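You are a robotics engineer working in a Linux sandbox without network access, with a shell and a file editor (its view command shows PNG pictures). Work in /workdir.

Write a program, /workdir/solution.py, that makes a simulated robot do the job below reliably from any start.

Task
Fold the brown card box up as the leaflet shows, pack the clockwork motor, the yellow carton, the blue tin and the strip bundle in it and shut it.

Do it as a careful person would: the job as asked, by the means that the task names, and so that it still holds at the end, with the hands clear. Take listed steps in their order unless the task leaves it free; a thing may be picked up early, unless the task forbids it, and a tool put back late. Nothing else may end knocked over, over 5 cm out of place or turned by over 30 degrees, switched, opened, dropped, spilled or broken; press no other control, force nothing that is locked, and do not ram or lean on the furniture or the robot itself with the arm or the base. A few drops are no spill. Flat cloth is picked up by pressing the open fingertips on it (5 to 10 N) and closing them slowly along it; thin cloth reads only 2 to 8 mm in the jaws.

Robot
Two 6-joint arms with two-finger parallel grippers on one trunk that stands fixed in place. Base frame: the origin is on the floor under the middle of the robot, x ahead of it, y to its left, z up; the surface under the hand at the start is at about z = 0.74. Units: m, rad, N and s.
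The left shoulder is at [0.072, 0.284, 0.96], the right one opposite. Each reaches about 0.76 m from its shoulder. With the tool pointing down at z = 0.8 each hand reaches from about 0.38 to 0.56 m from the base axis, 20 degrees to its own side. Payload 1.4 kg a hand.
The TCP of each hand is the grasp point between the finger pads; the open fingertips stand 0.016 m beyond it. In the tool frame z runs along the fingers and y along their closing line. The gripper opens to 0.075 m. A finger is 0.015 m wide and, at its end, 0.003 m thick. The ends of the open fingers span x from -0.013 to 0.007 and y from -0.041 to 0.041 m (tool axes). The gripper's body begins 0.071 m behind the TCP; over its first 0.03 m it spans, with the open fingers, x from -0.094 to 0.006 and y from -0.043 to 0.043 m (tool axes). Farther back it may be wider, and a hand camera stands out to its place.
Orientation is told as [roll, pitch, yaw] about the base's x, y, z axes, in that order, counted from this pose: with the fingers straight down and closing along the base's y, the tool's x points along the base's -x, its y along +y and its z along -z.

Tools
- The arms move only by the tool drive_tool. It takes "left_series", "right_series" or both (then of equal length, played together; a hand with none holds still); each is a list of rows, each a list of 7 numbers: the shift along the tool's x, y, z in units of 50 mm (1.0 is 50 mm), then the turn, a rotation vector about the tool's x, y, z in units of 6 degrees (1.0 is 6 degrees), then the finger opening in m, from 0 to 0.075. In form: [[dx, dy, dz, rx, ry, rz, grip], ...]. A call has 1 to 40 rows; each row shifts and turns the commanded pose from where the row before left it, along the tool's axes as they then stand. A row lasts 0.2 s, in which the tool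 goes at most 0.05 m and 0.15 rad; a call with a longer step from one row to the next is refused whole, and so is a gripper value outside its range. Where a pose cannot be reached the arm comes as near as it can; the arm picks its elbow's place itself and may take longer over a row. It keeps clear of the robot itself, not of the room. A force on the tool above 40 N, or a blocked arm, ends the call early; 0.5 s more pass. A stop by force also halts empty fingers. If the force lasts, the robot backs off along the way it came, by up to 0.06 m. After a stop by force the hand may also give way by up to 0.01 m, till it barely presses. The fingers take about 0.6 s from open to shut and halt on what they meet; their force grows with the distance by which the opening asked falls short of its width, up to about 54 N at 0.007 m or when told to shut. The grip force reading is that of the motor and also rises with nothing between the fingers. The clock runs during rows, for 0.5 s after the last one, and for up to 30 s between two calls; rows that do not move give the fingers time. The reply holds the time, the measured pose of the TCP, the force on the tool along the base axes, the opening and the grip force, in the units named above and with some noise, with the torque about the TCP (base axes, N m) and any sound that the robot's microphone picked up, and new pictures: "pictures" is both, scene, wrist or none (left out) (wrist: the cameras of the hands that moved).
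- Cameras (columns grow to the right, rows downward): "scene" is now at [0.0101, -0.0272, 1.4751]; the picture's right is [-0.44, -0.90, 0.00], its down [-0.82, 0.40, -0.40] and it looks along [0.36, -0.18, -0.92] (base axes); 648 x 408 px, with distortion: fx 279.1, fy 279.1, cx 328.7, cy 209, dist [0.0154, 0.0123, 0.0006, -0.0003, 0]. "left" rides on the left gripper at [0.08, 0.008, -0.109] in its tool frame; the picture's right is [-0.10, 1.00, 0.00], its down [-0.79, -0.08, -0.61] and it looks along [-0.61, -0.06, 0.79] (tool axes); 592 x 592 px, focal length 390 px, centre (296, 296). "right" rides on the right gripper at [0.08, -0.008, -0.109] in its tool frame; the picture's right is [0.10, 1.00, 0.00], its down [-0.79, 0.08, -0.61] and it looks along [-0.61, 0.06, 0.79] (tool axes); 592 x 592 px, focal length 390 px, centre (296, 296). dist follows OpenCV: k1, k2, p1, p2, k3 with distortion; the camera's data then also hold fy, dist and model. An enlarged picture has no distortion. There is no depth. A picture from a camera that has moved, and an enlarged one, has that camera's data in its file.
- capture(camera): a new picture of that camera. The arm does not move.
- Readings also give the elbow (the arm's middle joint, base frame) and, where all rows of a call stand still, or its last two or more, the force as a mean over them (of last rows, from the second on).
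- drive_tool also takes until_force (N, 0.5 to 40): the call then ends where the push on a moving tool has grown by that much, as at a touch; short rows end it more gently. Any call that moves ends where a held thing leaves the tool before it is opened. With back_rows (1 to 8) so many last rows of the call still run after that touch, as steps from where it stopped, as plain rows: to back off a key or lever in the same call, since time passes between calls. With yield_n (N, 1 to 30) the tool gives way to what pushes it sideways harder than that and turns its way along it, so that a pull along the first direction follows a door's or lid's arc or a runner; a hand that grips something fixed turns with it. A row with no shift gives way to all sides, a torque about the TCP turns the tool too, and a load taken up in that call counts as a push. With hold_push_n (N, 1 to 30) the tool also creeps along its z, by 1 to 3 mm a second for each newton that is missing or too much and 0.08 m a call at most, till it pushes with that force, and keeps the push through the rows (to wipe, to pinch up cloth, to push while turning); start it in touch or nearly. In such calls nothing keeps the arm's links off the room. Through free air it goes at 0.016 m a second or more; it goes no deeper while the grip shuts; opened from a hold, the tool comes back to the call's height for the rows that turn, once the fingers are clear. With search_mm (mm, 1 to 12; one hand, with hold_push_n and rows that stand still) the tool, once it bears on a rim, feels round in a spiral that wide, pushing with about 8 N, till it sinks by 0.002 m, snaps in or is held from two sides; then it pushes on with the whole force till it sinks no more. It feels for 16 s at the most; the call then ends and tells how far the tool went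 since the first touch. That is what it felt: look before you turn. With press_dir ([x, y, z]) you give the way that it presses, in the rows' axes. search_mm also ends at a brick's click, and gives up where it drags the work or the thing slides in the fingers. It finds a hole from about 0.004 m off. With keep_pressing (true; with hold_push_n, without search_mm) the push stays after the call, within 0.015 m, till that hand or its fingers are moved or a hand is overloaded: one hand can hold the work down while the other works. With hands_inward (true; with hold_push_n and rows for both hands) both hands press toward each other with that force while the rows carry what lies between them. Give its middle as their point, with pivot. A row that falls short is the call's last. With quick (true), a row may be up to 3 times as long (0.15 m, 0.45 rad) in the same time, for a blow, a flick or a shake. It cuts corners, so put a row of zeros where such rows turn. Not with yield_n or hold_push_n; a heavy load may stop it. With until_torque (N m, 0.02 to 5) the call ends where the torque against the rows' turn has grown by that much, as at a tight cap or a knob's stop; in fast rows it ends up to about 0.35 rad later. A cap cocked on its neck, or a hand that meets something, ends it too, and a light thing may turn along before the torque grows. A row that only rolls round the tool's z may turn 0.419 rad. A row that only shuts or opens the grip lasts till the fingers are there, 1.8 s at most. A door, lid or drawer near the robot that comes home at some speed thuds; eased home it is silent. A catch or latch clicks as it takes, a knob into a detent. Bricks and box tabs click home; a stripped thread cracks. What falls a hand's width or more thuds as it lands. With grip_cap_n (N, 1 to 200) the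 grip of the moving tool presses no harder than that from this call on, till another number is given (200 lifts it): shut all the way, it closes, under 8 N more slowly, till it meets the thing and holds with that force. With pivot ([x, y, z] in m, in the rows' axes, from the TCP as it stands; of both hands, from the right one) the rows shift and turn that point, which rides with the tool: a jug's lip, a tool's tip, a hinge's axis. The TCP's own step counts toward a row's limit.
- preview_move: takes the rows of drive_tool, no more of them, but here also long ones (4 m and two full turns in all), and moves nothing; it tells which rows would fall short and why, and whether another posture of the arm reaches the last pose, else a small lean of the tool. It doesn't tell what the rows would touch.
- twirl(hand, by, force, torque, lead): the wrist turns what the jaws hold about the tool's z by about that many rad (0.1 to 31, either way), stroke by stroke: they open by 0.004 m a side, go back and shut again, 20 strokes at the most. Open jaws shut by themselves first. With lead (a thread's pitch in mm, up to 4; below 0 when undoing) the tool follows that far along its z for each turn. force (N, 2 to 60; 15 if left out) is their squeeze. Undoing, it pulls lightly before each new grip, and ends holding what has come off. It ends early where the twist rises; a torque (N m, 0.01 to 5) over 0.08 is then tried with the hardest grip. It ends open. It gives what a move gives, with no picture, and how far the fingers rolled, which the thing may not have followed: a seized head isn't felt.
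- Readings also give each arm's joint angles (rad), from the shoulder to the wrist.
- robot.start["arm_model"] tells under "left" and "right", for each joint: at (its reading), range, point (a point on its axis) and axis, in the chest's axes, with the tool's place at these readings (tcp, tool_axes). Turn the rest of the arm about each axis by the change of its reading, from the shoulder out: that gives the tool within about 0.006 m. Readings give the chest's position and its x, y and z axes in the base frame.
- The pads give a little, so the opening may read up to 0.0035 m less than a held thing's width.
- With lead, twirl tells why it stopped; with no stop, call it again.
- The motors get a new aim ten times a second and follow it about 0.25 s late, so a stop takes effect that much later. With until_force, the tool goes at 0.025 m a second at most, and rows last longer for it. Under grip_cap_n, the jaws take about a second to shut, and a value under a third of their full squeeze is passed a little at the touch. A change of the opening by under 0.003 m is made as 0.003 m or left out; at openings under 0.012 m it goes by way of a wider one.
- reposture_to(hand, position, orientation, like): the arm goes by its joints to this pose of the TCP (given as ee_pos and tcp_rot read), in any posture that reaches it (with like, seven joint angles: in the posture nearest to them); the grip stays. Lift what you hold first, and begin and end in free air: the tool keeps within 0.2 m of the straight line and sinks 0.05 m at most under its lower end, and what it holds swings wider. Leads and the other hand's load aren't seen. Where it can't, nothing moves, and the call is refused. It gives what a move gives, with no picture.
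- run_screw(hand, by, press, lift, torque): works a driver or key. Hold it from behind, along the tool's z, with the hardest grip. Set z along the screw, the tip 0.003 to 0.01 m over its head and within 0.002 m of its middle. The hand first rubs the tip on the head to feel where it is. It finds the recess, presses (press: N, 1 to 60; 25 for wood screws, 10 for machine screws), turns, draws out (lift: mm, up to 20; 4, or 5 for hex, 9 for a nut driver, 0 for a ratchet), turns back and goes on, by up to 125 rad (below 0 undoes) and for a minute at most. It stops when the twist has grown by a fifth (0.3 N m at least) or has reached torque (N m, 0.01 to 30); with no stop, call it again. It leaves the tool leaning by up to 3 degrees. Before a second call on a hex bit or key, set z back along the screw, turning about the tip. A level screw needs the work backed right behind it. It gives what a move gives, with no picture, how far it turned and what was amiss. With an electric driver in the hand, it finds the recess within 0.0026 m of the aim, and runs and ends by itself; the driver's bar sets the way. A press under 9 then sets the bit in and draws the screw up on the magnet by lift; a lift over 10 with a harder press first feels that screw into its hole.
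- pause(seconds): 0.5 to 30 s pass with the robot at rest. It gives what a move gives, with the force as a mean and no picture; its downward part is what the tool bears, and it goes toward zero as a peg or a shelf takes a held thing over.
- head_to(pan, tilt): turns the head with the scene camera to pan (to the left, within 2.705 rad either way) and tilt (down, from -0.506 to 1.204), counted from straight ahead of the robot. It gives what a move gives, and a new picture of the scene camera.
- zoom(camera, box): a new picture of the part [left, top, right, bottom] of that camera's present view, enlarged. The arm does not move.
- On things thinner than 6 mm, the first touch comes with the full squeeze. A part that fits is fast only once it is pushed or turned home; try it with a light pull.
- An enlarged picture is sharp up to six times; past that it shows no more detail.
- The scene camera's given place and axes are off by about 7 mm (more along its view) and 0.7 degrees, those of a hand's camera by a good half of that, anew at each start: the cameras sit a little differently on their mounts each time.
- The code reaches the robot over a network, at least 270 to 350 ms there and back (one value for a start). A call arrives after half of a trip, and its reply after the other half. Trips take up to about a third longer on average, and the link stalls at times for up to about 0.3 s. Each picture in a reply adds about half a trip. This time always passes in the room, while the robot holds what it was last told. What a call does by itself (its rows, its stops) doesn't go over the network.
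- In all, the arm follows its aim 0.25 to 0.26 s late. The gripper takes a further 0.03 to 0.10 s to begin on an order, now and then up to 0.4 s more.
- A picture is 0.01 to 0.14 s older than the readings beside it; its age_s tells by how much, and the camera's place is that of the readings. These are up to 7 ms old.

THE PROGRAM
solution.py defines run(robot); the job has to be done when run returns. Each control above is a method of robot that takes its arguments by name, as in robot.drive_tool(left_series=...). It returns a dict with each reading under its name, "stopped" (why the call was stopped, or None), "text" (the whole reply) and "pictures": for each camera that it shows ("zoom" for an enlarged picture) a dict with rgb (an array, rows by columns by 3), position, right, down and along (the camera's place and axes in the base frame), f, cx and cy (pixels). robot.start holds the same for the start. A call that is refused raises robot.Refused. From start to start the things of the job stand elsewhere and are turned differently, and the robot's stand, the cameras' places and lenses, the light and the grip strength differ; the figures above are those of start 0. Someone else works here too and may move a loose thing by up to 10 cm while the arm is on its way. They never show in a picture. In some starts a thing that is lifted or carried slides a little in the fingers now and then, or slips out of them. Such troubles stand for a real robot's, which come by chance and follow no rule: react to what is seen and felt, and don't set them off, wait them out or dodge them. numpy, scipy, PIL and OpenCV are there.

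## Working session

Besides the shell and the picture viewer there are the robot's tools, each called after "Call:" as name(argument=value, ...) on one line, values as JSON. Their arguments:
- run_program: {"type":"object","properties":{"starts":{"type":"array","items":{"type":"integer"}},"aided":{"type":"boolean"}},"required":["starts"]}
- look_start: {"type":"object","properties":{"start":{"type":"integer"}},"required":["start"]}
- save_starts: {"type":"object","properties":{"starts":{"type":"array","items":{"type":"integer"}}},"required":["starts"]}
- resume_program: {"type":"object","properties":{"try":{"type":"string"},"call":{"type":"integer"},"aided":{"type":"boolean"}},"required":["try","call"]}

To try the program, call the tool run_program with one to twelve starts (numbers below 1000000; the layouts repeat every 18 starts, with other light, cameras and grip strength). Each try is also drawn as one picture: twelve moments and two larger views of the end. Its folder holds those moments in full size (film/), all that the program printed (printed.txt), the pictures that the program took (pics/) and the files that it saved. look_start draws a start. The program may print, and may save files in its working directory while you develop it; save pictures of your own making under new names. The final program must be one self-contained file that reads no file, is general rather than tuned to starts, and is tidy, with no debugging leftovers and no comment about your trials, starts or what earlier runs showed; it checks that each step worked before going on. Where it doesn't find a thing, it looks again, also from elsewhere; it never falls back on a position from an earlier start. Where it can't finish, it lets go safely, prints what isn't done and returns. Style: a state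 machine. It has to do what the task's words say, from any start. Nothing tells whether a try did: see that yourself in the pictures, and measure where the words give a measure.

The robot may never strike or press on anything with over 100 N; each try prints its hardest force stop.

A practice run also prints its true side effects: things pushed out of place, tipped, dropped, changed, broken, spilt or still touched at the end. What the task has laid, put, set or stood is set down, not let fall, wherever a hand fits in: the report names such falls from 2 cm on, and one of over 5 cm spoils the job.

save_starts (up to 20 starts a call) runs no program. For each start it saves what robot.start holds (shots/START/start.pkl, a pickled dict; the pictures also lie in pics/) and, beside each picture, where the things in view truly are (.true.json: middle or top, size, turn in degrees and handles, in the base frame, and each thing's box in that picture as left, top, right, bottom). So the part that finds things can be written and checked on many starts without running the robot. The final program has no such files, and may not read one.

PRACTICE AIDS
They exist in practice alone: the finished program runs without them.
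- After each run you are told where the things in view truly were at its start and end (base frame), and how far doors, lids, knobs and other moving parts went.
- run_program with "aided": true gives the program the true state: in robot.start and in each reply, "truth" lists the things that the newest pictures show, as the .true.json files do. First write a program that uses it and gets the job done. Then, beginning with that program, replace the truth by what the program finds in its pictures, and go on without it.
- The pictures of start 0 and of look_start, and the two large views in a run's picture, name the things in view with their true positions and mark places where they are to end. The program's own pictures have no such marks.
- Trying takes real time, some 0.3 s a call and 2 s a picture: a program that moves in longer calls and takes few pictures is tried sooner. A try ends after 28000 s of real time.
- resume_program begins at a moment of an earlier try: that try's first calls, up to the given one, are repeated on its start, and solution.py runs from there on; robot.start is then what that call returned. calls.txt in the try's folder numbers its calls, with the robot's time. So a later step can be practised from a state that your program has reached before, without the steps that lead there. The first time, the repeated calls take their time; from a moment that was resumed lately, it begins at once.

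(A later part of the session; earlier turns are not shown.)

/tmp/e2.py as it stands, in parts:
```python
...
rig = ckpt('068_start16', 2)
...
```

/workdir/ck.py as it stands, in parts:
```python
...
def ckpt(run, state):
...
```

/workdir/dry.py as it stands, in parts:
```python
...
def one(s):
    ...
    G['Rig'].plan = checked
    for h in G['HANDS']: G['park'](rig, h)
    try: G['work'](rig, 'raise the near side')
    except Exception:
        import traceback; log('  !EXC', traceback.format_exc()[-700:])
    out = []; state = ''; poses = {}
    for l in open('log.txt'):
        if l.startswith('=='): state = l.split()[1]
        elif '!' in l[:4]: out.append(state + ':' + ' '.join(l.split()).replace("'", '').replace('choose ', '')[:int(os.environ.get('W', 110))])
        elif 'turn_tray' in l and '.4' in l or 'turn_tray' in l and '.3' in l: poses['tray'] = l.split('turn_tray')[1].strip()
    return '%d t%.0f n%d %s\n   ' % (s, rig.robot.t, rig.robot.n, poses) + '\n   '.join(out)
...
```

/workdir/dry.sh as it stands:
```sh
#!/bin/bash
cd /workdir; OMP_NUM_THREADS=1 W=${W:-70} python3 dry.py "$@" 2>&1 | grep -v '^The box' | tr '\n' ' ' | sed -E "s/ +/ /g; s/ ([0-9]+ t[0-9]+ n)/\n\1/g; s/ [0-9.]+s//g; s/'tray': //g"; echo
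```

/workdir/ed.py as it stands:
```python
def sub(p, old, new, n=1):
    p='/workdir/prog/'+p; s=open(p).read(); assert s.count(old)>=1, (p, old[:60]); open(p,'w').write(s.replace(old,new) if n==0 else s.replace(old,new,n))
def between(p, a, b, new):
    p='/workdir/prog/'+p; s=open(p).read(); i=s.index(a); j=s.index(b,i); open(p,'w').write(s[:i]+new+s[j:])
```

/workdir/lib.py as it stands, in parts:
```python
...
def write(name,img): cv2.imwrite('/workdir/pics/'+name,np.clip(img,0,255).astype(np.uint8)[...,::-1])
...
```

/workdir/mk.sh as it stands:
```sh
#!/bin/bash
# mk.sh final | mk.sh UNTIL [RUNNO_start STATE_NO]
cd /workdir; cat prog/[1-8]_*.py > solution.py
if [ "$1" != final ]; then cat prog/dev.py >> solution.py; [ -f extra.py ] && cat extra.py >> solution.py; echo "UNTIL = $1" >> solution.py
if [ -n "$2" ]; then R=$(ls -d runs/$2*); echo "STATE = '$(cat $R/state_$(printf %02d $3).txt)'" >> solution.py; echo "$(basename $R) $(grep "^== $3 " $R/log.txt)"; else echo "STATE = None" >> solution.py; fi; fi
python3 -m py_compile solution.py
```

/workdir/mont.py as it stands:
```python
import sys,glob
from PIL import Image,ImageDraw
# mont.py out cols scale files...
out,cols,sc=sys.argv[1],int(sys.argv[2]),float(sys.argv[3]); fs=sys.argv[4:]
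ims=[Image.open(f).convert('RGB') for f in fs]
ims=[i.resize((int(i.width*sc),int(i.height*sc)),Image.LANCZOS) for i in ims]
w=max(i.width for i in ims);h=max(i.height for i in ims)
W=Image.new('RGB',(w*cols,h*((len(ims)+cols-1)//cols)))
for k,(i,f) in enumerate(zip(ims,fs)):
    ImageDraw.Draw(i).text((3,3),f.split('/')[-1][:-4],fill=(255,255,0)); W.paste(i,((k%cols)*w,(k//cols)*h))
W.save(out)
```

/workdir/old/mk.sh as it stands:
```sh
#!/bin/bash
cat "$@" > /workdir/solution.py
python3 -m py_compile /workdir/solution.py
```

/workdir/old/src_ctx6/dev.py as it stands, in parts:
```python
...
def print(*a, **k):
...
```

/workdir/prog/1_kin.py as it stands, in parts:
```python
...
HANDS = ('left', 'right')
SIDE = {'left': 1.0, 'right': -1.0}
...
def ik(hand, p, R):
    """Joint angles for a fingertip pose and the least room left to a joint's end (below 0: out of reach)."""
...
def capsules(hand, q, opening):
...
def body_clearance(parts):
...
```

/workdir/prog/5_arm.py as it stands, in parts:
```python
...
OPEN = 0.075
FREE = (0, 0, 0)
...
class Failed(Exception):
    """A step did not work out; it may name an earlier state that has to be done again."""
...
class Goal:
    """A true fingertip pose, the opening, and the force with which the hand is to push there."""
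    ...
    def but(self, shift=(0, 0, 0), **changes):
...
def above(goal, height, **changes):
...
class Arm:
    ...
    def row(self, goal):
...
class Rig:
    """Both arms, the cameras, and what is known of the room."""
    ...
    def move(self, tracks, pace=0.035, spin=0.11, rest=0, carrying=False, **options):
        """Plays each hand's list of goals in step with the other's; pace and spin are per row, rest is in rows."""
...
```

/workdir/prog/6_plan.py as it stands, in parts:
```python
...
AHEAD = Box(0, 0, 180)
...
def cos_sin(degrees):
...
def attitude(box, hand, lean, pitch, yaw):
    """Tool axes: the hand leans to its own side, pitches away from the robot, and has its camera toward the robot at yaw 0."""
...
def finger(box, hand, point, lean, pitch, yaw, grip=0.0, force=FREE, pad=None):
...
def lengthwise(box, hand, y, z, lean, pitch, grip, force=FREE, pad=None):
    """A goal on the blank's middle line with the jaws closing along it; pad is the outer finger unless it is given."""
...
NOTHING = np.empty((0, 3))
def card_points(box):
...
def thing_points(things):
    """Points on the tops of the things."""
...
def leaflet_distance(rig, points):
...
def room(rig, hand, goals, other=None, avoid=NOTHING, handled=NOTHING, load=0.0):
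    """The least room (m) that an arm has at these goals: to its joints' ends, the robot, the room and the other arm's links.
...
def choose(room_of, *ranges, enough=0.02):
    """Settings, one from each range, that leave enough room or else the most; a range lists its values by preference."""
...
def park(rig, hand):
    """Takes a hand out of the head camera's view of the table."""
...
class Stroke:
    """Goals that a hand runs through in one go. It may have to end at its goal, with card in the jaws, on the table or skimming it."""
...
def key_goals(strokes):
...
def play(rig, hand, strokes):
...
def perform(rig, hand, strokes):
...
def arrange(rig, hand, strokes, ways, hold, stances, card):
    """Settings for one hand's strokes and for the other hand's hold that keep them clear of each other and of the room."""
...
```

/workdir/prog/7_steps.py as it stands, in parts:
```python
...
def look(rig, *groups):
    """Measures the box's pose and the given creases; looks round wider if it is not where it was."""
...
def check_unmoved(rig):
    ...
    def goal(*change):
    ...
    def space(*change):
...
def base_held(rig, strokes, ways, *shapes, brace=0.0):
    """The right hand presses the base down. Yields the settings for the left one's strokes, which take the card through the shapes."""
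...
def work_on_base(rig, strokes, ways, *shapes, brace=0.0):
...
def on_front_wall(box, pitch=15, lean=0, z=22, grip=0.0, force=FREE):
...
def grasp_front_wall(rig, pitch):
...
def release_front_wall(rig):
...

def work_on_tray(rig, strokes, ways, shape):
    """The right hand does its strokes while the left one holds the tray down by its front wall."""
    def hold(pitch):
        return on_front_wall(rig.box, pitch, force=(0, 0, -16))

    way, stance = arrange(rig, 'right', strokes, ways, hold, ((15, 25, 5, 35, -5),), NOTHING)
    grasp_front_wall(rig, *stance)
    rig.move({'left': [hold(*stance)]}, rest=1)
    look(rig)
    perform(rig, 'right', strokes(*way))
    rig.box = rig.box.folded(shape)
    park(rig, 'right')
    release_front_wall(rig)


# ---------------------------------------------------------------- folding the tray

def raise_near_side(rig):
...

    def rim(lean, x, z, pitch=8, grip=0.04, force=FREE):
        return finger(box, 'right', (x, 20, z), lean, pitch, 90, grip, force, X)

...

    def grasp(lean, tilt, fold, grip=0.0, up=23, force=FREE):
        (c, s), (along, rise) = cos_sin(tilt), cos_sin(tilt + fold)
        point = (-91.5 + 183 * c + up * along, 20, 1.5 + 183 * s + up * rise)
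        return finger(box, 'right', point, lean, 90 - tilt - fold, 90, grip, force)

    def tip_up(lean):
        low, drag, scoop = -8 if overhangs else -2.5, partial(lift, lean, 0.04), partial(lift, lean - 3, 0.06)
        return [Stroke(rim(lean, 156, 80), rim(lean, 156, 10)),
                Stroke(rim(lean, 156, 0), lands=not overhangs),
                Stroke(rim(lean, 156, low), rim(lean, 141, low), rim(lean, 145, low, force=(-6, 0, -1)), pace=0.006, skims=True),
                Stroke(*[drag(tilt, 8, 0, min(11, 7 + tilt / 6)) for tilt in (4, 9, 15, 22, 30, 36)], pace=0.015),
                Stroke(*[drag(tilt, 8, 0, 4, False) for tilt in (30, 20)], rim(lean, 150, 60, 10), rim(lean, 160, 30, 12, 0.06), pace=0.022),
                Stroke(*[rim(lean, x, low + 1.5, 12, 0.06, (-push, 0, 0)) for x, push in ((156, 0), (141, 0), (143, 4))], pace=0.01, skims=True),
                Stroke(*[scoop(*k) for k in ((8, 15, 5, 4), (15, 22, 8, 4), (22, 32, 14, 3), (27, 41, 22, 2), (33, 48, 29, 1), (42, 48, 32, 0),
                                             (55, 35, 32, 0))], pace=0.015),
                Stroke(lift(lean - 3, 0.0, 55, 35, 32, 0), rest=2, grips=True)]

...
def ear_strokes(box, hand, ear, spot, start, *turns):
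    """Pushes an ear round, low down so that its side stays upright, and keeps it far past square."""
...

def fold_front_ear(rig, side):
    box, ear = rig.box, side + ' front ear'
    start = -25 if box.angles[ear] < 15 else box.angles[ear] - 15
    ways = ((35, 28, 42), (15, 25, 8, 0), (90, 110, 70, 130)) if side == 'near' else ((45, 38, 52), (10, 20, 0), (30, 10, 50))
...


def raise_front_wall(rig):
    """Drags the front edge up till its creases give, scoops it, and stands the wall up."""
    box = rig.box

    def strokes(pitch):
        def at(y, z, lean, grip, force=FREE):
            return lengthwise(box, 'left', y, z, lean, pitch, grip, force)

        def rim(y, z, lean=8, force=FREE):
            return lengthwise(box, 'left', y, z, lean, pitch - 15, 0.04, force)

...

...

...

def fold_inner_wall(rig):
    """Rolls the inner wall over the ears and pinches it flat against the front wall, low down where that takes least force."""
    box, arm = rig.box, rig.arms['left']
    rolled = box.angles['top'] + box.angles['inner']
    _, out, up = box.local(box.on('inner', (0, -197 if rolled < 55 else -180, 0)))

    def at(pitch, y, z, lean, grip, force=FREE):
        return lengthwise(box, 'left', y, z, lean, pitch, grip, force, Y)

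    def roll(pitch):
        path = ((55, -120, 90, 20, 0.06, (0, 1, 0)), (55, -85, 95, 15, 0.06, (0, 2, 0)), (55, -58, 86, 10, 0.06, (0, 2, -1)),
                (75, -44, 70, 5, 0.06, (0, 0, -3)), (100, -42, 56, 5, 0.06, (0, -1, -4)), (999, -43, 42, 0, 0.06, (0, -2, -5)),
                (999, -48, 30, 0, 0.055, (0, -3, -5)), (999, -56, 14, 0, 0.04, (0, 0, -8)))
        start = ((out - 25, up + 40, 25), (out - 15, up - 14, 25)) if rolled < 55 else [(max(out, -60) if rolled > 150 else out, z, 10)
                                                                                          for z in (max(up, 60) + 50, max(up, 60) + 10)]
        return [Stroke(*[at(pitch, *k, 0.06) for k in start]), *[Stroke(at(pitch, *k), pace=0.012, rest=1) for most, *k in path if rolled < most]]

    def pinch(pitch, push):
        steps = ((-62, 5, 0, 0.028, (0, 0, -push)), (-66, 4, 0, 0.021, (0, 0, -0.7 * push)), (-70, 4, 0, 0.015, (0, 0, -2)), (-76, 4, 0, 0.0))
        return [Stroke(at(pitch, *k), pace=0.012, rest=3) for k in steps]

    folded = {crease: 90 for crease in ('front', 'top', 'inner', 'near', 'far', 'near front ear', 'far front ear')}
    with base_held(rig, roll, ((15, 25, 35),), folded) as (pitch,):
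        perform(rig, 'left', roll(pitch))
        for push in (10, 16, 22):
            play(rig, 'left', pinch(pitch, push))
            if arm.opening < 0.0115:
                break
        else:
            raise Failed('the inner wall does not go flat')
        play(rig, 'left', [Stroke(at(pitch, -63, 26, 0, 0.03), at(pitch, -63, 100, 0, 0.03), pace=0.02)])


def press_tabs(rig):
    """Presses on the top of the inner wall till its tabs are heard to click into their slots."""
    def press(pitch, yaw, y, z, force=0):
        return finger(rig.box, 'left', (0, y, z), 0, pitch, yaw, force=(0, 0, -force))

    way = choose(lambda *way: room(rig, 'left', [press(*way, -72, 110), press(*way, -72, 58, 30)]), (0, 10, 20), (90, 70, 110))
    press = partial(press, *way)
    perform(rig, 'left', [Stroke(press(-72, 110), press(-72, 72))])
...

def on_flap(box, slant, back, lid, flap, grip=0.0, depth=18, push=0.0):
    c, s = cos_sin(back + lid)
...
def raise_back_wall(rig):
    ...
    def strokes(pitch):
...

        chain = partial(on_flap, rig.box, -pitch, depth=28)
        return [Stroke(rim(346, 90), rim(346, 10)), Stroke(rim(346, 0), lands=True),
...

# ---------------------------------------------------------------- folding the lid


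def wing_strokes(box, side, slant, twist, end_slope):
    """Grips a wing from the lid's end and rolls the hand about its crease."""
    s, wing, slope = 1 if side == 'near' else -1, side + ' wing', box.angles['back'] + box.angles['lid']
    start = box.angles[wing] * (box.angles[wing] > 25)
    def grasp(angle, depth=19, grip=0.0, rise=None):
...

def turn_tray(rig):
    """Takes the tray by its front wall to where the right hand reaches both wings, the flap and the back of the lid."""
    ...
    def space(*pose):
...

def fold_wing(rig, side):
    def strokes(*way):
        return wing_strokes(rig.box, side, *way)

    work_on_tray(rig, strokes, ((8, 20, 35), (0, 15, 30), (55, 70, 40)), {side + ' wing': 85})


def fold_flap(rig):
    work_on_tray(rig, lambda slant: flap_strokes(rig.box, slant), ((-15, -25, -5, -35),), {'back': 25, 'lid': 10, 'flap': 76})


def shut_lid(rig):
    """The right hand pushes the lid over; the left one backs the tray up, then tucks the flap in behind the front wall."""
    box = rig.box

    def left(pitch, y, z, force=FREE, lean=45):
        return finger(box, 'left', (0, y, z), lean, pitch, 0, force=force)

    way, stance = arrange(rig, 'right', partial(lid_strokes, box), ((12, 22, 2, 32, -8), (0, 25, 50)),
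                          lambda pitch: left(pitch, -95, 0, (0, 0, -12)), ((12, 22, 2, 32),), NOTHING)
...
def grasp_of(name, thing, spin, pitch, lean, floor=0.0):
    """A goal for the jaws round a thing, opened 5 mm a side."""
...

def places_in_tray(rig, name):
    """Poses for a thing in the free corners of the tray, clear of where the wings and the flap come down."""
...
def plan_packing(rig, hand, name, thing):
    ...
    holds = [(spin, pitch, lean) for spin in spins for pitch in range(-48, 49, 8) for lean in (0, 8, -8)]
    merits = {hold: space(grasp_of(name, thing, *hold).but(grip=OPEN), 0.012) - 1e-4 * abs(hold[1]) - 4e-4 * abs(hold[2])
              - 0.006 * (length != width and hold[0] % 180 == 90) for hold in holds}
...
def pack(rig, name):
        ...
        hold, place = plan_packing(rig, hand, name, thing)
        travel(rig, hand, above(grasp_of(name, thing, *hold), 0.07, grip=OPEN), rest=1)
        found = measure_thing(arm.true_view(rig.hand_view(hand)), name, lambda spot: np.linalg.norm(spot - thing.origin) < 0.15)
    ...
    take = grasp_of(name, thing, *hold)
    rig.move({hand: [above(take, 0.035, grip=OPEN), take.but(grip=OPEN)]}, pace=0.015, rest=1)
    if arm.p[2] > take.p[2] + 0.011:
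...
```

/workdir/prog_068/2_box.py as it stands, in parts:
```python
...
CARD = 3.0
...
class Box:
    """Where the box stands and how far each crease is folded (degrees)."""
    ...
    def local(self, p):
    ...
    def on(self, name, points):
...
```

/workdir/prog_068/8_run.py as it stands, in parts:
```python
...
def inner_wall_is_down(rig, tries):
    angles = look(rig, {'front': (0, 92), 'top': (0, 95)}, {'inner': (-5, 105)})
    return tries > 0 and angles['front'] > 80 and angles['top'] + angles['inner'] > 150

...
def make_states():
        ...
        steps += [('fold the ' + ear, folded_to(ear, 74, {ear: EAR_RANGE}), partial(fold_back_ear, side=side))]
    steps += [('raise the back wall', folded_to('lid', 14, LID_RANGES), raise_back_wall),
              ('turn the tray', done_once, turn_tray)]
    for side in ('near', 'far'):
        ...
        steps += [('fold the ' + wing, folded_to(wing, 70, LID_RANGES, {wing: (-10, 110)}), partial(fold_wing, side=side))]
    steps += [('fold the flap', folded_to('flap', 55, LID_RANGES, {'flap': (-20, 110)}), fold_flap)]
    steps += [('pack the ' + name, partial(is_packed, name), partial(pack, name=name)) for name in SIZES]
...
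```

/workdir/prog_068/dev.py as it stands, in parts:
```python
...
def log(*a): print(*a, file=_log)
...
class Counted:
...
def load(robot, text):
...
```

```bash
cd /workdir && python3 - <<'E'
from ed import *
between('7_steps.py', "def work_on_tray", "# ---------------------------------------------------------------- folding the tray", '''def make_room(rig, strokes, ways, shape, also=lambda box: np.inf):
    """Takes the tray by its front wall to where the hands have room for their work, unless they have it as it stands."""
    things = thing_points(rig.things)
    card = rig.box.local(np.vstack([card_points(rig.box), card_points(rig.box.folded(shape))]))

    def placed(*pose):
        box = Box(*pose, rig.box.angles)
        while leaflet_distance(rig, box.on('base', card)).min() < 0.012 and box.pose[0] > 0.3:
            box = Box(*(box.pose - (0.005, 0, 0)), box.angles)
        return box

    def toward(target, t):
        return placed(*(rig.box.pose + t * (target.pose - rig.box.pose)))

    def reach(box, *way):
        return min(room(rig, 'right', key_goals(strokes(box, *way)), avoid=things - 0.01 * Z), also(box),
                   max(room(rig, 'left', [on_front_wall(box, pitch)], avoid=things) for pitch in (5, 25)))

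    def merit(x, y, yaw, *way):
        box = placed(x, y, yaw)
        swept = cKDTree(np.vstack([toward(box, t).on('base', card)[:, :2] for t in (0.5, 1)]))
        pushed = np.isfinite(swept.query(things[:, :2], distance_upper_bound=0.012)[0]).sum()
        return min(reach(box, *way), box.origin[0] - rig.edge - 0.05, 0.025) - 0.0007 * pushed

    for _ in range(4):
        if reach(rig.box, *choose(partial(reach, rig.box), *ways)) > 0.008:
            return
        target = placed(*choose(merit, (0.43, 0.41, 0.45, 0.39, 0.37), (0.035, 0.0, 0.07, -0.035, 0.1, -0.07, 0.14, -0.1),
                                (170, 165, 160, 175, 155, 180, 150), *ways, enough=0.025)[:3])
        way = [rig.box] + [toward(target, t) for t in (0.25, 0.5, 0.75, 1)]
        pitch, = choose(lambda pitch: room(rig, 'left', [on_front_wall(box, pitch) for box in way[::2]]), (15, 25, 5, 35))
        grasp_front_wall(rig, pitch)
        rig.move({'left': [on_front_wall(box, pitch) for box in way]}, pace=0.02, spin=0.05, rest=1)
        rig.box = target
        release_front_wall(rig)
        look(rig)


def work_on_tray(rig, strokes, ways, shape):
    """The right hand does its strokes while the left one holds the tray down by its front wall."""
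    def hold(pitch):
        return on_front_wall(rig.box, pitch, force=(0, 0, -16))

    make_room(rig, strokes, ways, shape)
    way, stance = arrange(rig, 'right', partial(strokes, rig.box), ways, hold, ((15, 25, 5, 35, -5),), NOTHING)
    grasp_front_wall(rig, *stance)
    rig.move({'left': [hold(*stance)]}, rest=1)
    look(rig)
    perform(rig, 'right', strokes(rig.box, *way))
    rig.box = rig.box.folded(shape)
    park(rig, 'right')
    release_front_wall(rig)


''')
between('7_steps.py', "def fold_front_ear", "def raise_front_wall", '''def nudge_strokes(box, hand, side, lean, pitch, z, press):
    """With open jaws, the pad of the hind finger nudges an ear over the edge of the flat wall beside it."""
    s, end = 1 if side == 'near' else -1, -SIDE[hand]

    def at(x, y, z, push=0.0, press=0.0):
        return finger(box, hand, (s * x, end * y, z), lean, s * pitch, 90, 0.045, (-s * push, 0, -press), -s * X)

    return [Stroke(at(82, 122, 90), at(82, 122, z + 9)),
            Stroke(*[at(x, 122, z, push, press) for x, push in ((82, 0), (60, 2.5), (40, 3.5))], pace=0.012),
            Stroke(at(8, 110, z + 5, 2), pace=0.012, rest=4), Stroke(at(45, 124, z + 9), at(45, 124, 85))]


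def fold_front_ear(rig, side):
    box, ear = rig.box, side + ' front ear'
    start = box.angles[ear]

    def near(*turns):
        over = nudge_strokes(box, 'left', side, 35, 5, 13, 0) * int(start < 25)
        return over + ear_strokes(box, 'left', ear, (102, -127), max(10, start - 15), *turns)

    if side == 'near':
        work_on_base(rig, near, ((35, 42, 28), (15, 8, 25, 0), (90, 110)), {ear: 85})
    else:
        far = partial(ear_strokes, box, 'left', ear, (-102, -127), -25 if start < 15 else start - 15)
        work_on_base(rig, far, ((45, 38, 52), (10, 20, 0), (30, 10, 50)), {ear: 85})


''')
between('7_steps.py', "def fold_inner_wall", "def on_flap", '''def fold_inner_wall(rig):
    """Rolls the inner wall over the ears, pinches it flat low down where that takes least force, and draws its tabs into the slots."""
    box, arm = rig.box, rig.arms['left']
    rolled = 180 if box.angles['front'] > 80 else box.angles['top'] + box.angles['inner']
    _, out, up = box.local(box.on('inner', (0, -197 if rolled < 55 else -180, 0)))

    def at(pitch, y, z, lean, grip, force=FREE):
        return lengthwise(box, 'left', y, z, lean, pitch, grip, force, Y)

    def roll(pitch):
        path = ((55, -120, 90, 20, 0.06, (0, 1, 0)), (55, -85, 95, 15, 0.06, (0, 2, 0)), (55, -58, 86, 10, 0.06, (0, 2, -1)),
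                (75, -44, 70, 5, 0.06, (0, 0, -3)), (100, -42, 56, 5, 0.06, (0, -1, -4)), (180, -43, 42, 0, 0.06, (0, -2, -5)),
                (180, -48, 30, 0, 0.055, (0, -3, -5)), (999, -56, 14, 0, 0.04, (0, 0, -8 * (rolled < 180))))
        start = ((out - 25, up + 40, 25), (out - 15, up - 14, 25)) if rolled < 55 else [(-50 if rolled == 180 else out, max(up, 60) + z, 5)
                                                                                          for z in (50, 10)]
        return [Stroke(*[at(pitch, *k, 0.06) for k in start]), *[Stroke(at(pitch, *k), pace=0.012, rest=1) for most, *k in path if rolled < most]]

    def pinch(pitch, push):
        steps = ((-62, 5, 0, 0.028, (0, 0, -push)), (-66, 4, 0, 0.021, (0, 0, -0.7 * push)), (-70, 4, 0, 0.015, (0, 0, -2)), (-76, 4, 0, 0.0))
        return [Stroke(at(pitch, *k), pace=0.012, rest=3) for k in steps]

    def inner_finger(pitch, y, z, force=FREE):
        return at(pitch, y, z, -8, 0.04, force)

    folded = {crease: 90 for crease in ('front', 'top', 'inner', 'near', 'far', 'near front ear', 'far front ear')}
    with base_held(rig, lambda pitch: roll(pitch) + [Stroke(inner_finger(pitch, -62, 14))], ((15, 25, 35),), folded) as (pitch,):
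        perform(rig, 'left', roll(pitch))
        for push in (10, 16, 22):
            play(rig, 'left', pinch(pitch, push))
            if arm.opening < 0.0115:
                break
        else:
            raise Failed('the inner wall does not go flat')
        hold, draw = rig.arms['right'].goal, partial(inner_finger, pitch)
        rig.move({'left': [at(pitch, -67, 6, 0, 0.022), draw(-62, 15), draw(-72, 13)]}, pace=0.015)
        for down in (0, 16):
            rig.move({'left': [draw(-73, 12, (0, -17, -down))], 'right': [hold.but(force=hold.force + box.R @ [0, 11, 0])]}, pace=0.012, rest=2)
        rig.move({'left': [draw(-70, 12), draw(-62, 15), draw(-62, 100)], 'right': [hold]}, pace=0.02)


def press_tabs(rig):
    """Presses on the top of the wall till its tabs are home; it bears down only once the fingers sit squarely on it."""
    def press(pitch, yaw, z, force=0):
        return finger(rig.box, 'left', (0, -75, z), 0, pitch, yaw, force=(0, 0, -force))

    way = choose(lambda *way: room(rig, 'left', [press(*way, 110), press(*way, 58, 28)]), (0, 10, 20), (90, 70, 110))
    press, late = partial(press, *way), np.zeros(3)
    perform(rig, 'left', [Stroke(press(110), press(72))])
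    check_unmoved(rig)
    for _ in range(3):
        late += (press(58).p - rig.arms['left'].p) * (X + Y)
        rig.move({'left': [press(*k).but(shift=late) for k in ((68,), (58, 6))]}, pace=0.012, rest=1)
        _, aside, sunk = (press(58).p - rig.arms['left'].p) @ rig.box.R * 1000
        if -2.5 < aside < 5 and sunk < 8:
            break
    else:
        raise Failed('the fingers do not come to sit on the wall')
    rig.move({'left': [press(58, 28).but(shift=late)]}, pace=0.01, rest=4)
    rig.move({'left': [press(60), press(85)]})
    park(rig, 'left')
    if rig.clicks == 0:
        raise Failed('the tabs have not clicked into their slots', 'fold the inner wall')


def fold_back_ear(rig, side):
    """The front finger keeps the back wall flat while the hind one nudges the ear over it; then the ear is pushed round."""
    ear = side + ' back ear'
    start = rig.box.angles[ear]

    def strokes(box, slant, *turns):
        over = nudge_strokes(box, 'right', side, slant, -11, CARD, 3.5) * int(start < 25)
        return over + ear_strokes(box, 'right', ear, (106 if side == 'near' else -106, 125), max(5, start - 15), *turns)

    work_on_tray(rig, strokes, ((36, 28, 44), (36, 28, 44), (10, 20, 0), (90, 120, 60, 30, 0)), {ear: 92})


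''')
sub('7_steps.py', '''    def strokes(pitch):
        def at(y, z, lean):
            return lengthwise(rig.box, 'right', y, z, lean, pitch, 0.05)

        def rim(y, z, force=FREE):
            return lengthwise(rig.box, 'right',''', '''    def strokes(box, pitch):
        def at(y, z, lean):
            return lengthwise(box, 'right', y, z, lean, pitch, 0.05)

        def rim(y, z, force=FREE):
            return lengthwise(box, 'right',''')
sub('7_steps.py', "partial(on_flap, rig.box, -pitch, depth=28)", "partial(on_flap, box, -pitch, depth=28)")
sub('7_steps.py', "def wing_strokes(box, side, slant, twist, end_slope):", "def wing_strokes(side, box, slant, twist, end_slope):")
between('7_steps.py', "def turn_tray", "def shut_lid", '''def fold_wing(rig, side):
    work_on_tray(rig, partial(wing_strokes, side), ((8, 14), (0, 15, 30), (55, 70, 40)), {side + ' wing': 85})


def fold_flap(rig):
    work_on_tray(rig, flap_strokes, ((-15, -25, -5, -35),), {'back': 4, 'lid': 8, 'flap': 76})


def place_tray(rig):
    """Puts the empty tray where both hands can reach into it and can shut it."""
    def others(box):
        into = [room(rig, hand, [finger(box, hand, (-45, 45 * SIDE[hand], 70), 20, 15, 45)]) for hand in HANDS]
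        return min(*into, room(rig, 'left', [finger(box, 'left', (0, y, z), 45, 12, 0) for y, z in ((-102, 3), (-108, 104))]))

    make_room(rig, lid_strokes, LID_WAYS, {}, others)


''')
sub('7_steps.py', "partial(lid_strokes, box), ((12, 22, 2, 32, -8), (0, 25, 50)),", "partial(lid_strokes, box), LID_WAYS,")
sub('7_steps.py', "folding the lid\n\n\n", "folding the lid\n\nLID_WAYS = ((12, 22, 2, 32, -8), (0, 25, 50))\n\n\n")
sub('8_run.py', "    return tries > 0 and angles['front'] > 80 and angles['top'] + angles['inner'] > 150", "    return tries > 0 and angles['front'] > 80")
sub('8_run.py', """raise_back_wall),
              ('turn the tray', done_once, turn_tray)]""", "raise_back_wall)]")
sub('8_run.py', "{'flap': (-20, 110)}), fold_flap)]", "{'flap': (-20, 110)}), fold_flap),\n              ('place the tray', done_once, place_tray)]")
s=open('dry.py').read()
s=s.replace("elif 'turn_tray' in l and '.4' in l or 'turn_tray' in l and '.3' in l: poses['tray'] = l.split('turn_tray')[1].strip()", "elif 'make_room' in l and '[0.' in l: out.append(state + 'T' + l.split('make_room')[1].strip())")
s=s.replace("elif '!' in l[:4]:", "elif '!' in l[:4] and ('make_room' not in l or '[0.' in l):")
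open('dry.py','w').write(s)
E
./mk.sh 99 && time ./dry.sh 0 8 13 16 1 2
```

```text
0 t945 n365 {} 1:!arrange:rbody@4 [28] 0 14T[0.39, 0.07, 175, 8, 30, 55] 22 15T[0.37, 0.07, 165, 8, 0, 55] 24
8 t937 n362 {} 1:!arrange:rbody@4 [28] -2 14T[0.43, 0.035, 170, 8, 30, 55] 25 15T[0.43, 0.035, 155, 8, 0, 55] 25 17T[0.43, 0.035, 170, 12, 0] 25
13 t970 n369 {} 5:!arrange:lleaf@1 [38, 20, 50] -1 14T[0.43, 0.035, 170, 8, 30, 70] 25
16 t998 n385 {} 1:!arrange:rbody@4 [28] -5 1:!! {rbody: -1} call 37 1:!! {rbody: -1} call 38 1:!! {rbody: -1} call 39 14T[0.43, 0.035, 170, 8, 30, 55] 25 15T[0.43, 0.035, 160, 8, 0, 55] 25 17T[0.43, 0.035, 170, 12, 0] 25 21:!pack right [ 198. -368. -123.] None (180, 16, 0) 36 42 330 room -10 8 21:!! {rbody: -1} call 357 21:!! {rbody: -6} call 358
1 t921 n350 {} 1:!! {rreach: -23} call 8 14T[0.43, 0.035, 170, 8, 30, 55] 25 15T[0.43, 0.035, 160, 8, 0, 55] 25
2 t942 n361 {} 14T[0.43, 0.035, 170, 8, 30, 55] 25 15T[0.43, 0.035, 160, 8, 0, 55] 25 
real	0m57.066s
user	1m50.373s
sys	0m0.329s
```

```bash
cd /workdir && grep -n "^SIZES" -A3 prog/3_see.py; python3 - <<'E'
import json,glob
rows=[]
for s in range(18):
    T={}
    for cam in ('left','right','scene'):
        d=json.load(open(f'/workdir/shots/{s}/pics/000_{cam}.true.json')); T|={t['name']:t for t in (d if isinstance(d,list) else d.get('things',d.get('truth',[])))}
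    print(s,[(n.split()[1],[round(v*1000) for v in T[n]['centre'][:2]],T[n]['yaw']) for n in ('clockwork motor','yellow carton','blue tin','strip bundle') if n in T and T[n]['centre'][0]<0.27])
E
cat > extra.py <<'E'
def run(robot):
    rig = Rig(Counted(robot))
    for hand in HANDS:
        arm = rig.arms[hand]
        for y in (0.15, 0.3, 0.36, 0.42, 0.48, 0.54):
            out = []
            for x in (0.26, 0.23, 0.2, 0.18):
                R = attitude(AHEAD, hand, 0, 5, 0 if y < 0.4 else -40); p = np.array([x, SIDE[hand] * y, 0.745])
                if hand == 'left' and y < 0.2: continue
                keep = arm.command, arm.goal
                rows = [arm.row(Goal(p + (0, 0, 0.2), R, OPEN)), arm.row(Goal(p, R, OPEN))]; arm.command, arm.goal = keep
                t = robot.preview_move(**{hand + '_series': rows})['text']
                q, play = ik(hand, p, R); c = capsules(hand, q, OPEN)
                out.append('%.2f:%s(b%.0f p%.2f)' % (x, 'MEET' if 'meet the robot' in t else 'short' if 'short' in t and 'none' not in t else 'ok', 1000 * body_clearance(c), play))
            log(hand, y, *out)
    log(t[:600])
E
./mk.sh 99
```

```text
192:SIZES = {'clockwork motor': (64, 42, 22), 'yellow carton': (62, 42, 22), 'blue tin': (47, 47, 22), 'strip bundle': (89, 13, 17)}
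193-
194-
195-def colour_of(name, rgb):
0 []
1 []
2 []
3 []
4 []
5 []
6 [('bundle', [256, -485], 65.0)]
7 []
8 []
9 [('tin', [267, 185], 165.0)]
10 []
11 []
12 []
13 []
14 []
15 []
16 [('bundle', [198, -368], -123.0)]
17 [('bundle', [245, -503], 33.0)]
```

Call:
run_program(starts=[16])

```text
start 16: the program ran to its end; ended at 16 s after 44 calls; force stops 0; side effects: none; picture: runs/072_start16/film.png
truly, at the start (base frame, m): brown card box middle [0.267, -0.003, 0.741], turned -161.0 degrees; clockwork motor middle [0.311, -0.465, 0.751], turned -18.0 degrees; brown card box inside top [0.267, -0.005, 0.743], turned -161.0 degrees; yellow carton middle [0.507, 0.234, 0.751], turned -34.0 degrees; blue tin middle [0.284, 0.291, 0.751], turned 38.0 degrees; strip bundle middle [0.198, -0.368, 0.748], turned -123.0 degrees; brown card box lid flap middle [0.37, -0.298, 0.741], turned to 0.0 degrees (shut 90.0, open 0.0); brown card box lid middle [0.338, -0.204, 0.741], turned to 0.0 degrees (shut 90.0, open 0.0); brown card box front wall middle [0.231, 0.1, 0.741], turned to -0.0 degrees (shut 90.0, open 0.0); brown card box left lid wing middle [0.441, -0.172, 0.741], turned to 0.0 degrees (shut 90.0, open 0.0); brown card box wall top middle [0.22, 0.129, 0.741], turned to -0.0 degrees (shut 90.0, open 0.0); brown card box left side middle [0.379, 0.037, 0.741], turned to 0.0 degrees (shut 90.0, open 0.0); brown card box left front ear middle [0.343, 0.138, 0.741], turned to -0.0 degrees (shut 90.0, open 0.0); brown card box inner wall middle [0.21, 0.158, 0.741], turned to -0.0 degrees (shut 90.0, open 0.0); brown card box right side middle [0.154, -0.043, 0.741], turned to 0.0 degrees (shut 90.0, open 0.0); brown card box right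 lid wing middle [0.237, -0.243, 0.741], turned to 0.0 degrees (shut 90.0, open 0.0)
truly, at the end (base frame, m): brown card box middle [0.267, -0.003, 0.741], turned -161.0 degrees; clockwork motor middle [0.311, -0.465, 0.751], turned -18.0 degrees; brown card box inside top [0.267, -0.005, 0.743], turned -161.0 degrees; yellow carton middle [0.507, 0.234, 0.751], turned -34.0 degrees; blue tin middle [0.284, 0.291, 0.751], turned 38.0 degrees; strip bundle middle [0.198, -0.368, 0.748], turned -123.0 degrees; brown card box lid flap middle [0.37, -0.298, 0.741], turned to 0.0 degrees (shut 90.0, open 0.0); brown card box lid middle [0.338, -0.204, 0.741], turned to 0.0 degrees (shut 90.0, open 0.0); brown card box front wall middle [0.231, 0.1, 0.741], turned to -0.0 degrees (shut 90.0, open 0.0); brown card box left lid wing middle [0.441, -0.172, 0.741], turned to 0.0 degrees (shut 90.0, open 0.0); brown card box wall top middle [0.22, 0.129, 0.741], turned to -0.0 degrees (shut 90.0, open 0.0); brown card box left side middle [0.379, 0.037, 0.741], turned to 0.0 degrees (shut 90.0, open 0.0); brown card box left front ear middle [0.343, 0.138, 0.741], turned to -0.0 degrees (shut 90.0, open 0.0); brown card box inner wall middle [0.21, 0.158, 0.741], turned to -0.0 degrees (shut 90.0, open 0.0); brown card box right side middle [0.154, -0.043, 0.741], turned to 0.0 degrees (shut 90.0, open 0.0); brown card box right lid wing middle [0.237, -0.243, 0.741], turned to 0.0 degrees (shut 90.0, open 0.0)
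truly, parts that move: brown card box lid flap turns from 90 (shut) to 0 (open) degrees: 0 at the start, 0 to 0 on the way, 0 at the end; brown card box lid turns from 90 (shut) to 0 (open) degrees: 0 at the start, 0 to 0 on the way, 0 at the end; brown card box front wall turns from 90 (shut) to 0 (open) degrees: -0 at the start, -0 to -0 on the way, -0 at the end; brown card box left lid wing turns from 90 (shut) to 0 (open) degrees: 0 at the start, 0 to 0 on the way, 0 at the end; brown card box wall top turns from 90 (shut) to 0 (open) degrees: -0 at the start, -0 to -0 on the way, -0 at the end; brown card box left side turns from 90 (shut) to 0 (open) degrees: 0 at the start, 0 to 0 on the way, 0 at the end; brown card box left front ear turns from 90 (shut) to 0 (open) degrees: -0 at the start, -0 to -0 on the way, -0 at the end; brown card box inner wall turns from 90 (shut) to 0 (open) degrees: -0 at the start, -0 to -0 on the way, -0 at the end
```

```bash
cd /workdir && cat $(ls -d runs/* | tail -1)/log.txt | cut -c1-400 | tail -19
```

```text
left 0.15
left 0.3 0.26:ok(b-27 p0.49) 0.23:MEET(b-36 p0.37) 0.20:MEET(b-36 p0.25) 0.18:MEET(b-36 p0.18)
left 0.36 0.26:ok(b-27 p0.53) 0.23:ok(b-36 p0.41) 0.20:MEET(b-36 p0.30) 0.18:MEET(b-36 p0.22)
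left 0.42 0.26:ok(b-11 p0.65) 0.23:ok(b-31 p0.55) 0.20:ok(b-34 p0.45) 0.18:MEET(b-34 p0.40)
left 0.48 0.26:ok(b-11 p0.82) 0.23:ok(b-31 p0.73) 0.20:ok(b-34 p0.64) 0.18:ok(b-34 p0.60)
left 0.54 0.26:ok(b-11 p1.03) 0.23:ok(b-31 p0.94) 0.20:ok(b-34 p0.87) 0.18:ok(b-34 p0.83)
right 0.15 0.26:ok(b-27 p0.69) 0.23:ok(b-36 p0.58) 0.20:ok(b-36 p0.49) 0.18:ok(b-36 p0.43)
right 0.3 0.26:ok(b-27 p0.49) 0.23:MEET(b-36 p0.37) 0.20:MEET(b-36 p0.25) 0.18:MEET(b-36 p0.18)
right 0.36 0.26:ok(b-27 p0.53) 0.23:ok(b-36 p0.41) 0.20:MEET(b-36 p0.30) 0.18:MEET(b-36 p0.22)
right 0.42 0.26:ok(b-11 p0.65) 0.23:ok(b-31 p0.55) 0.20:ok(b-34 p0.45) 0.18:MEET(b-34 p0.40)
right 0.48 0.26:ok(b-11 p0.82) 0.23:ok(b-31 p0.73) 0.20:ok(b-34 p0.64) 0.18:ok(b-34 p0.60)
right 0.54 0.26:ok(b-11 p1.03) 0.23:ok(b-31 p0.94) 0.20:ok(b-34 p0.87) 0.18:ok(b-34 p0.83)
every row is in reach
```

```bash
cd /workdir && ls runs/072_start16/film | head -3; python3 mont.py pics/a.png 2 0.8 runs/072_start16/film/00_0s.png shots/16/pics/000_scene.png
```

```text
00_0s.png
01_0s.png
02_5s.png
```

View /workdir/pics/a.png

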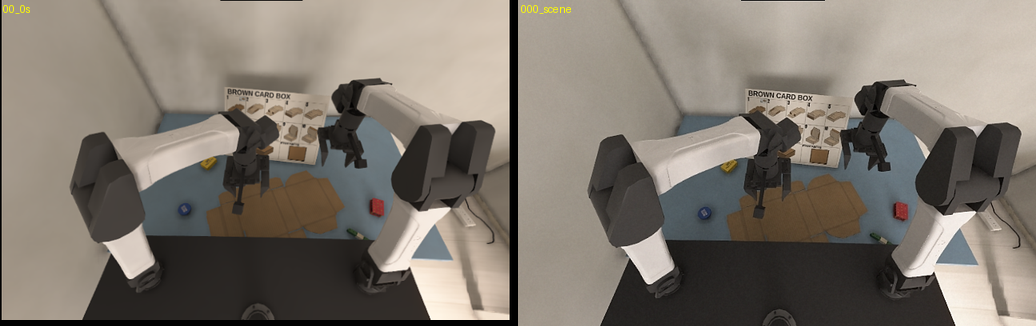

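```bash
cd /workdir && rm extra.py; grep "room:" runs/068_start16/log.txt; cat > /tmp/e4.py <<'E'
import sys; sys.path.insert(0,'/workdir')
from ck import *
rig = ckpt('068_start16', 15)
th=Box(0.198,-0.368,-123)
for spin in (0,180):
  for lean in (-24,-16,-8,0,8,16,24):
    print(spin,lean,' '.join('%d:%3.0f'%(p,1000*room(rig,'right',[g,above(g,.08)])) for p in range(-48,49,12) for g in [grasp_of('strip bundle',th,spin,p,lean).but(grip=0.04)]))
E
python3 /tmp/e4.py
```

```text
  room: edge 0.150 wall 0.54 leaflet [0.53, -0.05, -4.5] {'motor': [316.0, -460.0, 162.0], 'carton': [497.0, 237.0, 120.0], 'tin': [282.0, 296.0, 10.0], 'bundle': [196.0, -358.0, 54.0]}
0 -24 -48:-55 -36:-19 -24:  9 -12: -7 0:-20 12:-31 24:-39 36:-45 48:-49
0 -16 -48:-56 -36:-20 -24: -4 -12:-18 0:-32 12:-43 24:-52 36:-58 48:-61
0 -8 -48:-58 -36:-21 -24:-13 -12:-24 0:-40 12:-55 24:-64 36:-70 48:-73
0 0 -48:-61 -36:-23 -24:-18 -12:-29 0:-45 12:-62 24:-75 36:-80 48:-84
0 8 -48:-65 -36:-25 -24:-24 -12:-35 0:-51 12:-69 24:-85 36:-90 48:-104
0 16 -48:-70 -36:-29 -24:-32 -12:-44 0:-60 12:-77 24:-93 36:-98 48:-115
0 24 -48:-77 -36:-36 -24:-42 -12:-27 0:-28 12:-87 24:-100 36:-104 48:-120
180 -24 -48:-40 -36:-109 -24:-28 -12:-29 0:-43 12:-31 24:-23 36:-16 48: -9
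180 -16 -48:-37 -36:-102 -24:-79 -12:-55 0:-37 12:-20 24:-11 36: -3 48:  1
180 -8 -48:-36 -36:-92 -24:-73 -12:-52 0:-33 12:-16 24: -5 36:  8 48:  6
180 0 -48:-36 -36:-76 -24:-65 -12:-48 0:-31 12:-14 24:  4 36:  9 48:  2
180 8 -48:-37 -36:-59 -24:-51 -12:-38 0:-23 12: -4 24: 10 36: 11 48: -2
180 16 -48:-38 -36:-42 -24:-34 -12:-23 0:-10 12:  8 24: 11 36: 12 48: -8
180 24 -48:-39 -36:-24 -24:-18 -12: -8 0:  5 12: 10 24: 12 36:  7 48:-15
```

```bash
cd /workdir && python3 - <<'E'
from ed import *
between('7_steps.py', "    def rim(lean, x, z, pitch=8", "    def grasp(lean, tilt, fold", '''    def rim(lean, x, z, pitch=7, force=FREE, grip=0.07):
        return finger(box, 'right', (x, 20, z), lean, pitch, 90, grip, force, X)

    def lift(lean, tilt, pitch, depth, push, bears=True, grip=0.07):
        (c, s), (along, sideways) = cos_sin(tilt), cos_sin(pitch)
        force = push * np.array([-c, 0, -s]) + bears * min(1.5, 0.07 * tilt + 0.3) * np.array([-s, 0, c])
        return rim(lean, -91.5 + 238 * c - depth * sideways, 238 * s - depth * along, pitch, force, grip)

''')
sub('7_steps.py', "partial(lift, lean, 0.04), partial(lift, lean - 3, 0.06)", "partial(lift, lean), partial(lift, lean - 3)")
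sub('7_steps.py', "rim(lean, 160, 30, 12, 0.06), pace", "rim(lean, 160, 30, 11), pace")
sub('7_steps.py', "low + 1.5, 12, 0.06, (-push, 0, 0))", "low + 1.5, 11, (-push, 0, 0))")
sub('7_steps.py', "Stroke(lift(lean - 3, 0.0, 55, 35, 32, 0), rest=2", "Stroke(scoop(55, 35, 32, 0, grip=0.0), rest=2")
sub('7_steps.py', """def places_in_tray""", '''def widened(goal):
    return goal.but(grip=min(goal.grip + 0.022, OPEN))


def places_in_tray''')
sub('7_steps.py', "space(grasp_of(name, thing, *hold).but(grip=OPEN), 0.012)", "space(widened(grasp_of(name, thing, *hold)), 0.012)")
sub('7_steps.py', "above(grasp_of(name, thing, *hold), 0.07, grip=OPEN)", "above(widened(grasp_of(name, thing, *hold)), 0.07)")
sub('7_steps.py', "[above(take, 0.035, grip=OPEN), take.but(grip=OPEN)]", "[above(widened(take), 0.035), widened(take)]")
sub('dev.py', "grasp_of(name, thing, *hold).but(grip=OPEN)", "widened(grasp_of(name, thing, *hold))")
E
./mk.sh 99 && time ./dry.sh | sed -E 's/ \{\}//; s/T\[([^,]*, [^,]*, [^,]*)[^]]*\]/T[\1]/g'
```

```text
0 t945 n365 14T[0.39, 0.07, 175] 22 15T[0.37, 0.07, 165] 24
1 t921 n350 1:!! {rreach: -23} call 8 14T[0.43, 0.035, 170] 25 15T[0.43, 0.035, 160] 25
2 t942 n361 14T[0.43, 0.035, 170] 25 15T[0.43, 0.035, 160] 25
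3 t941 n356 8:!arrange:lavoid@3 [25] -1 15T[0.43, 0.035, 160] 25
4 t921 n350 13T[0.43, 0.14, 170] 23 17T[0.43, 0.07, 165] 17
5 t920 n353 14T[0.43, 0.035, 170] 25 15T[0.43, 0.035, 160] 25
6 t914 n353 14T[0.43, 0.035, 170] 25 15T[0.43, 0.035, 160] 25
7 t912 n350 14T[0.43, 0.035, 170] 25 15T[0.43, 0.035, 160] 25
8 t938 n362 14T[0.43, 0.035, 170] 25 15T[0.43, 0.035, 155] 25 17T[0.43, 0.035, 170] 25
9 t923 n354 14T[0.43, 0.035, 170] 25 15T[0.43, 0.035, 160] 25
10 t939 n354 14T[0.43, 0.035, 170] 25 15T[0.43, 0.035, 160] 25
11 t915 n352 14T[0.43, 0.035, 170] 25 15T[0.43, 0.035, 160] 25
12 t913 n350 14T[0.43, 0.035, 170] 25 15T[0.43, 0.035, 160] 25
13 t970 n369 5:!arrange:lleaf@1 [38, 20, 50] -1 14T[0.43, 0.035, 170] 25
14 t946 n361 14T[0.43, 0.035, 170] 25 15T[0.43, 0.035, 160] 25
15 t929 n352 15T[0.43, 0.035, 160] 25 17T[0.43, 0.035, 170] 11 21:!pack right [ 297. -243. -63.] None (0, 0, 0) 36 -34 150 room 1 15 0.2
16 t998 n385 14T[0.43, 0.035, 170] 25 15T[0.43, 0.035, 160] 25 17T[0.43, 0.035, 170] 25 21:!pack right [ 198. -368. -123.] None (180, 24, 0) 36 42 330 room 1 4 0
17 t918 n353 14T[0.43, 0.035, 170] 25 15T[0.43, 0.035, 160] 25 
real	2m55.374s
user	5m36.699s
sys	0m0.835s
```

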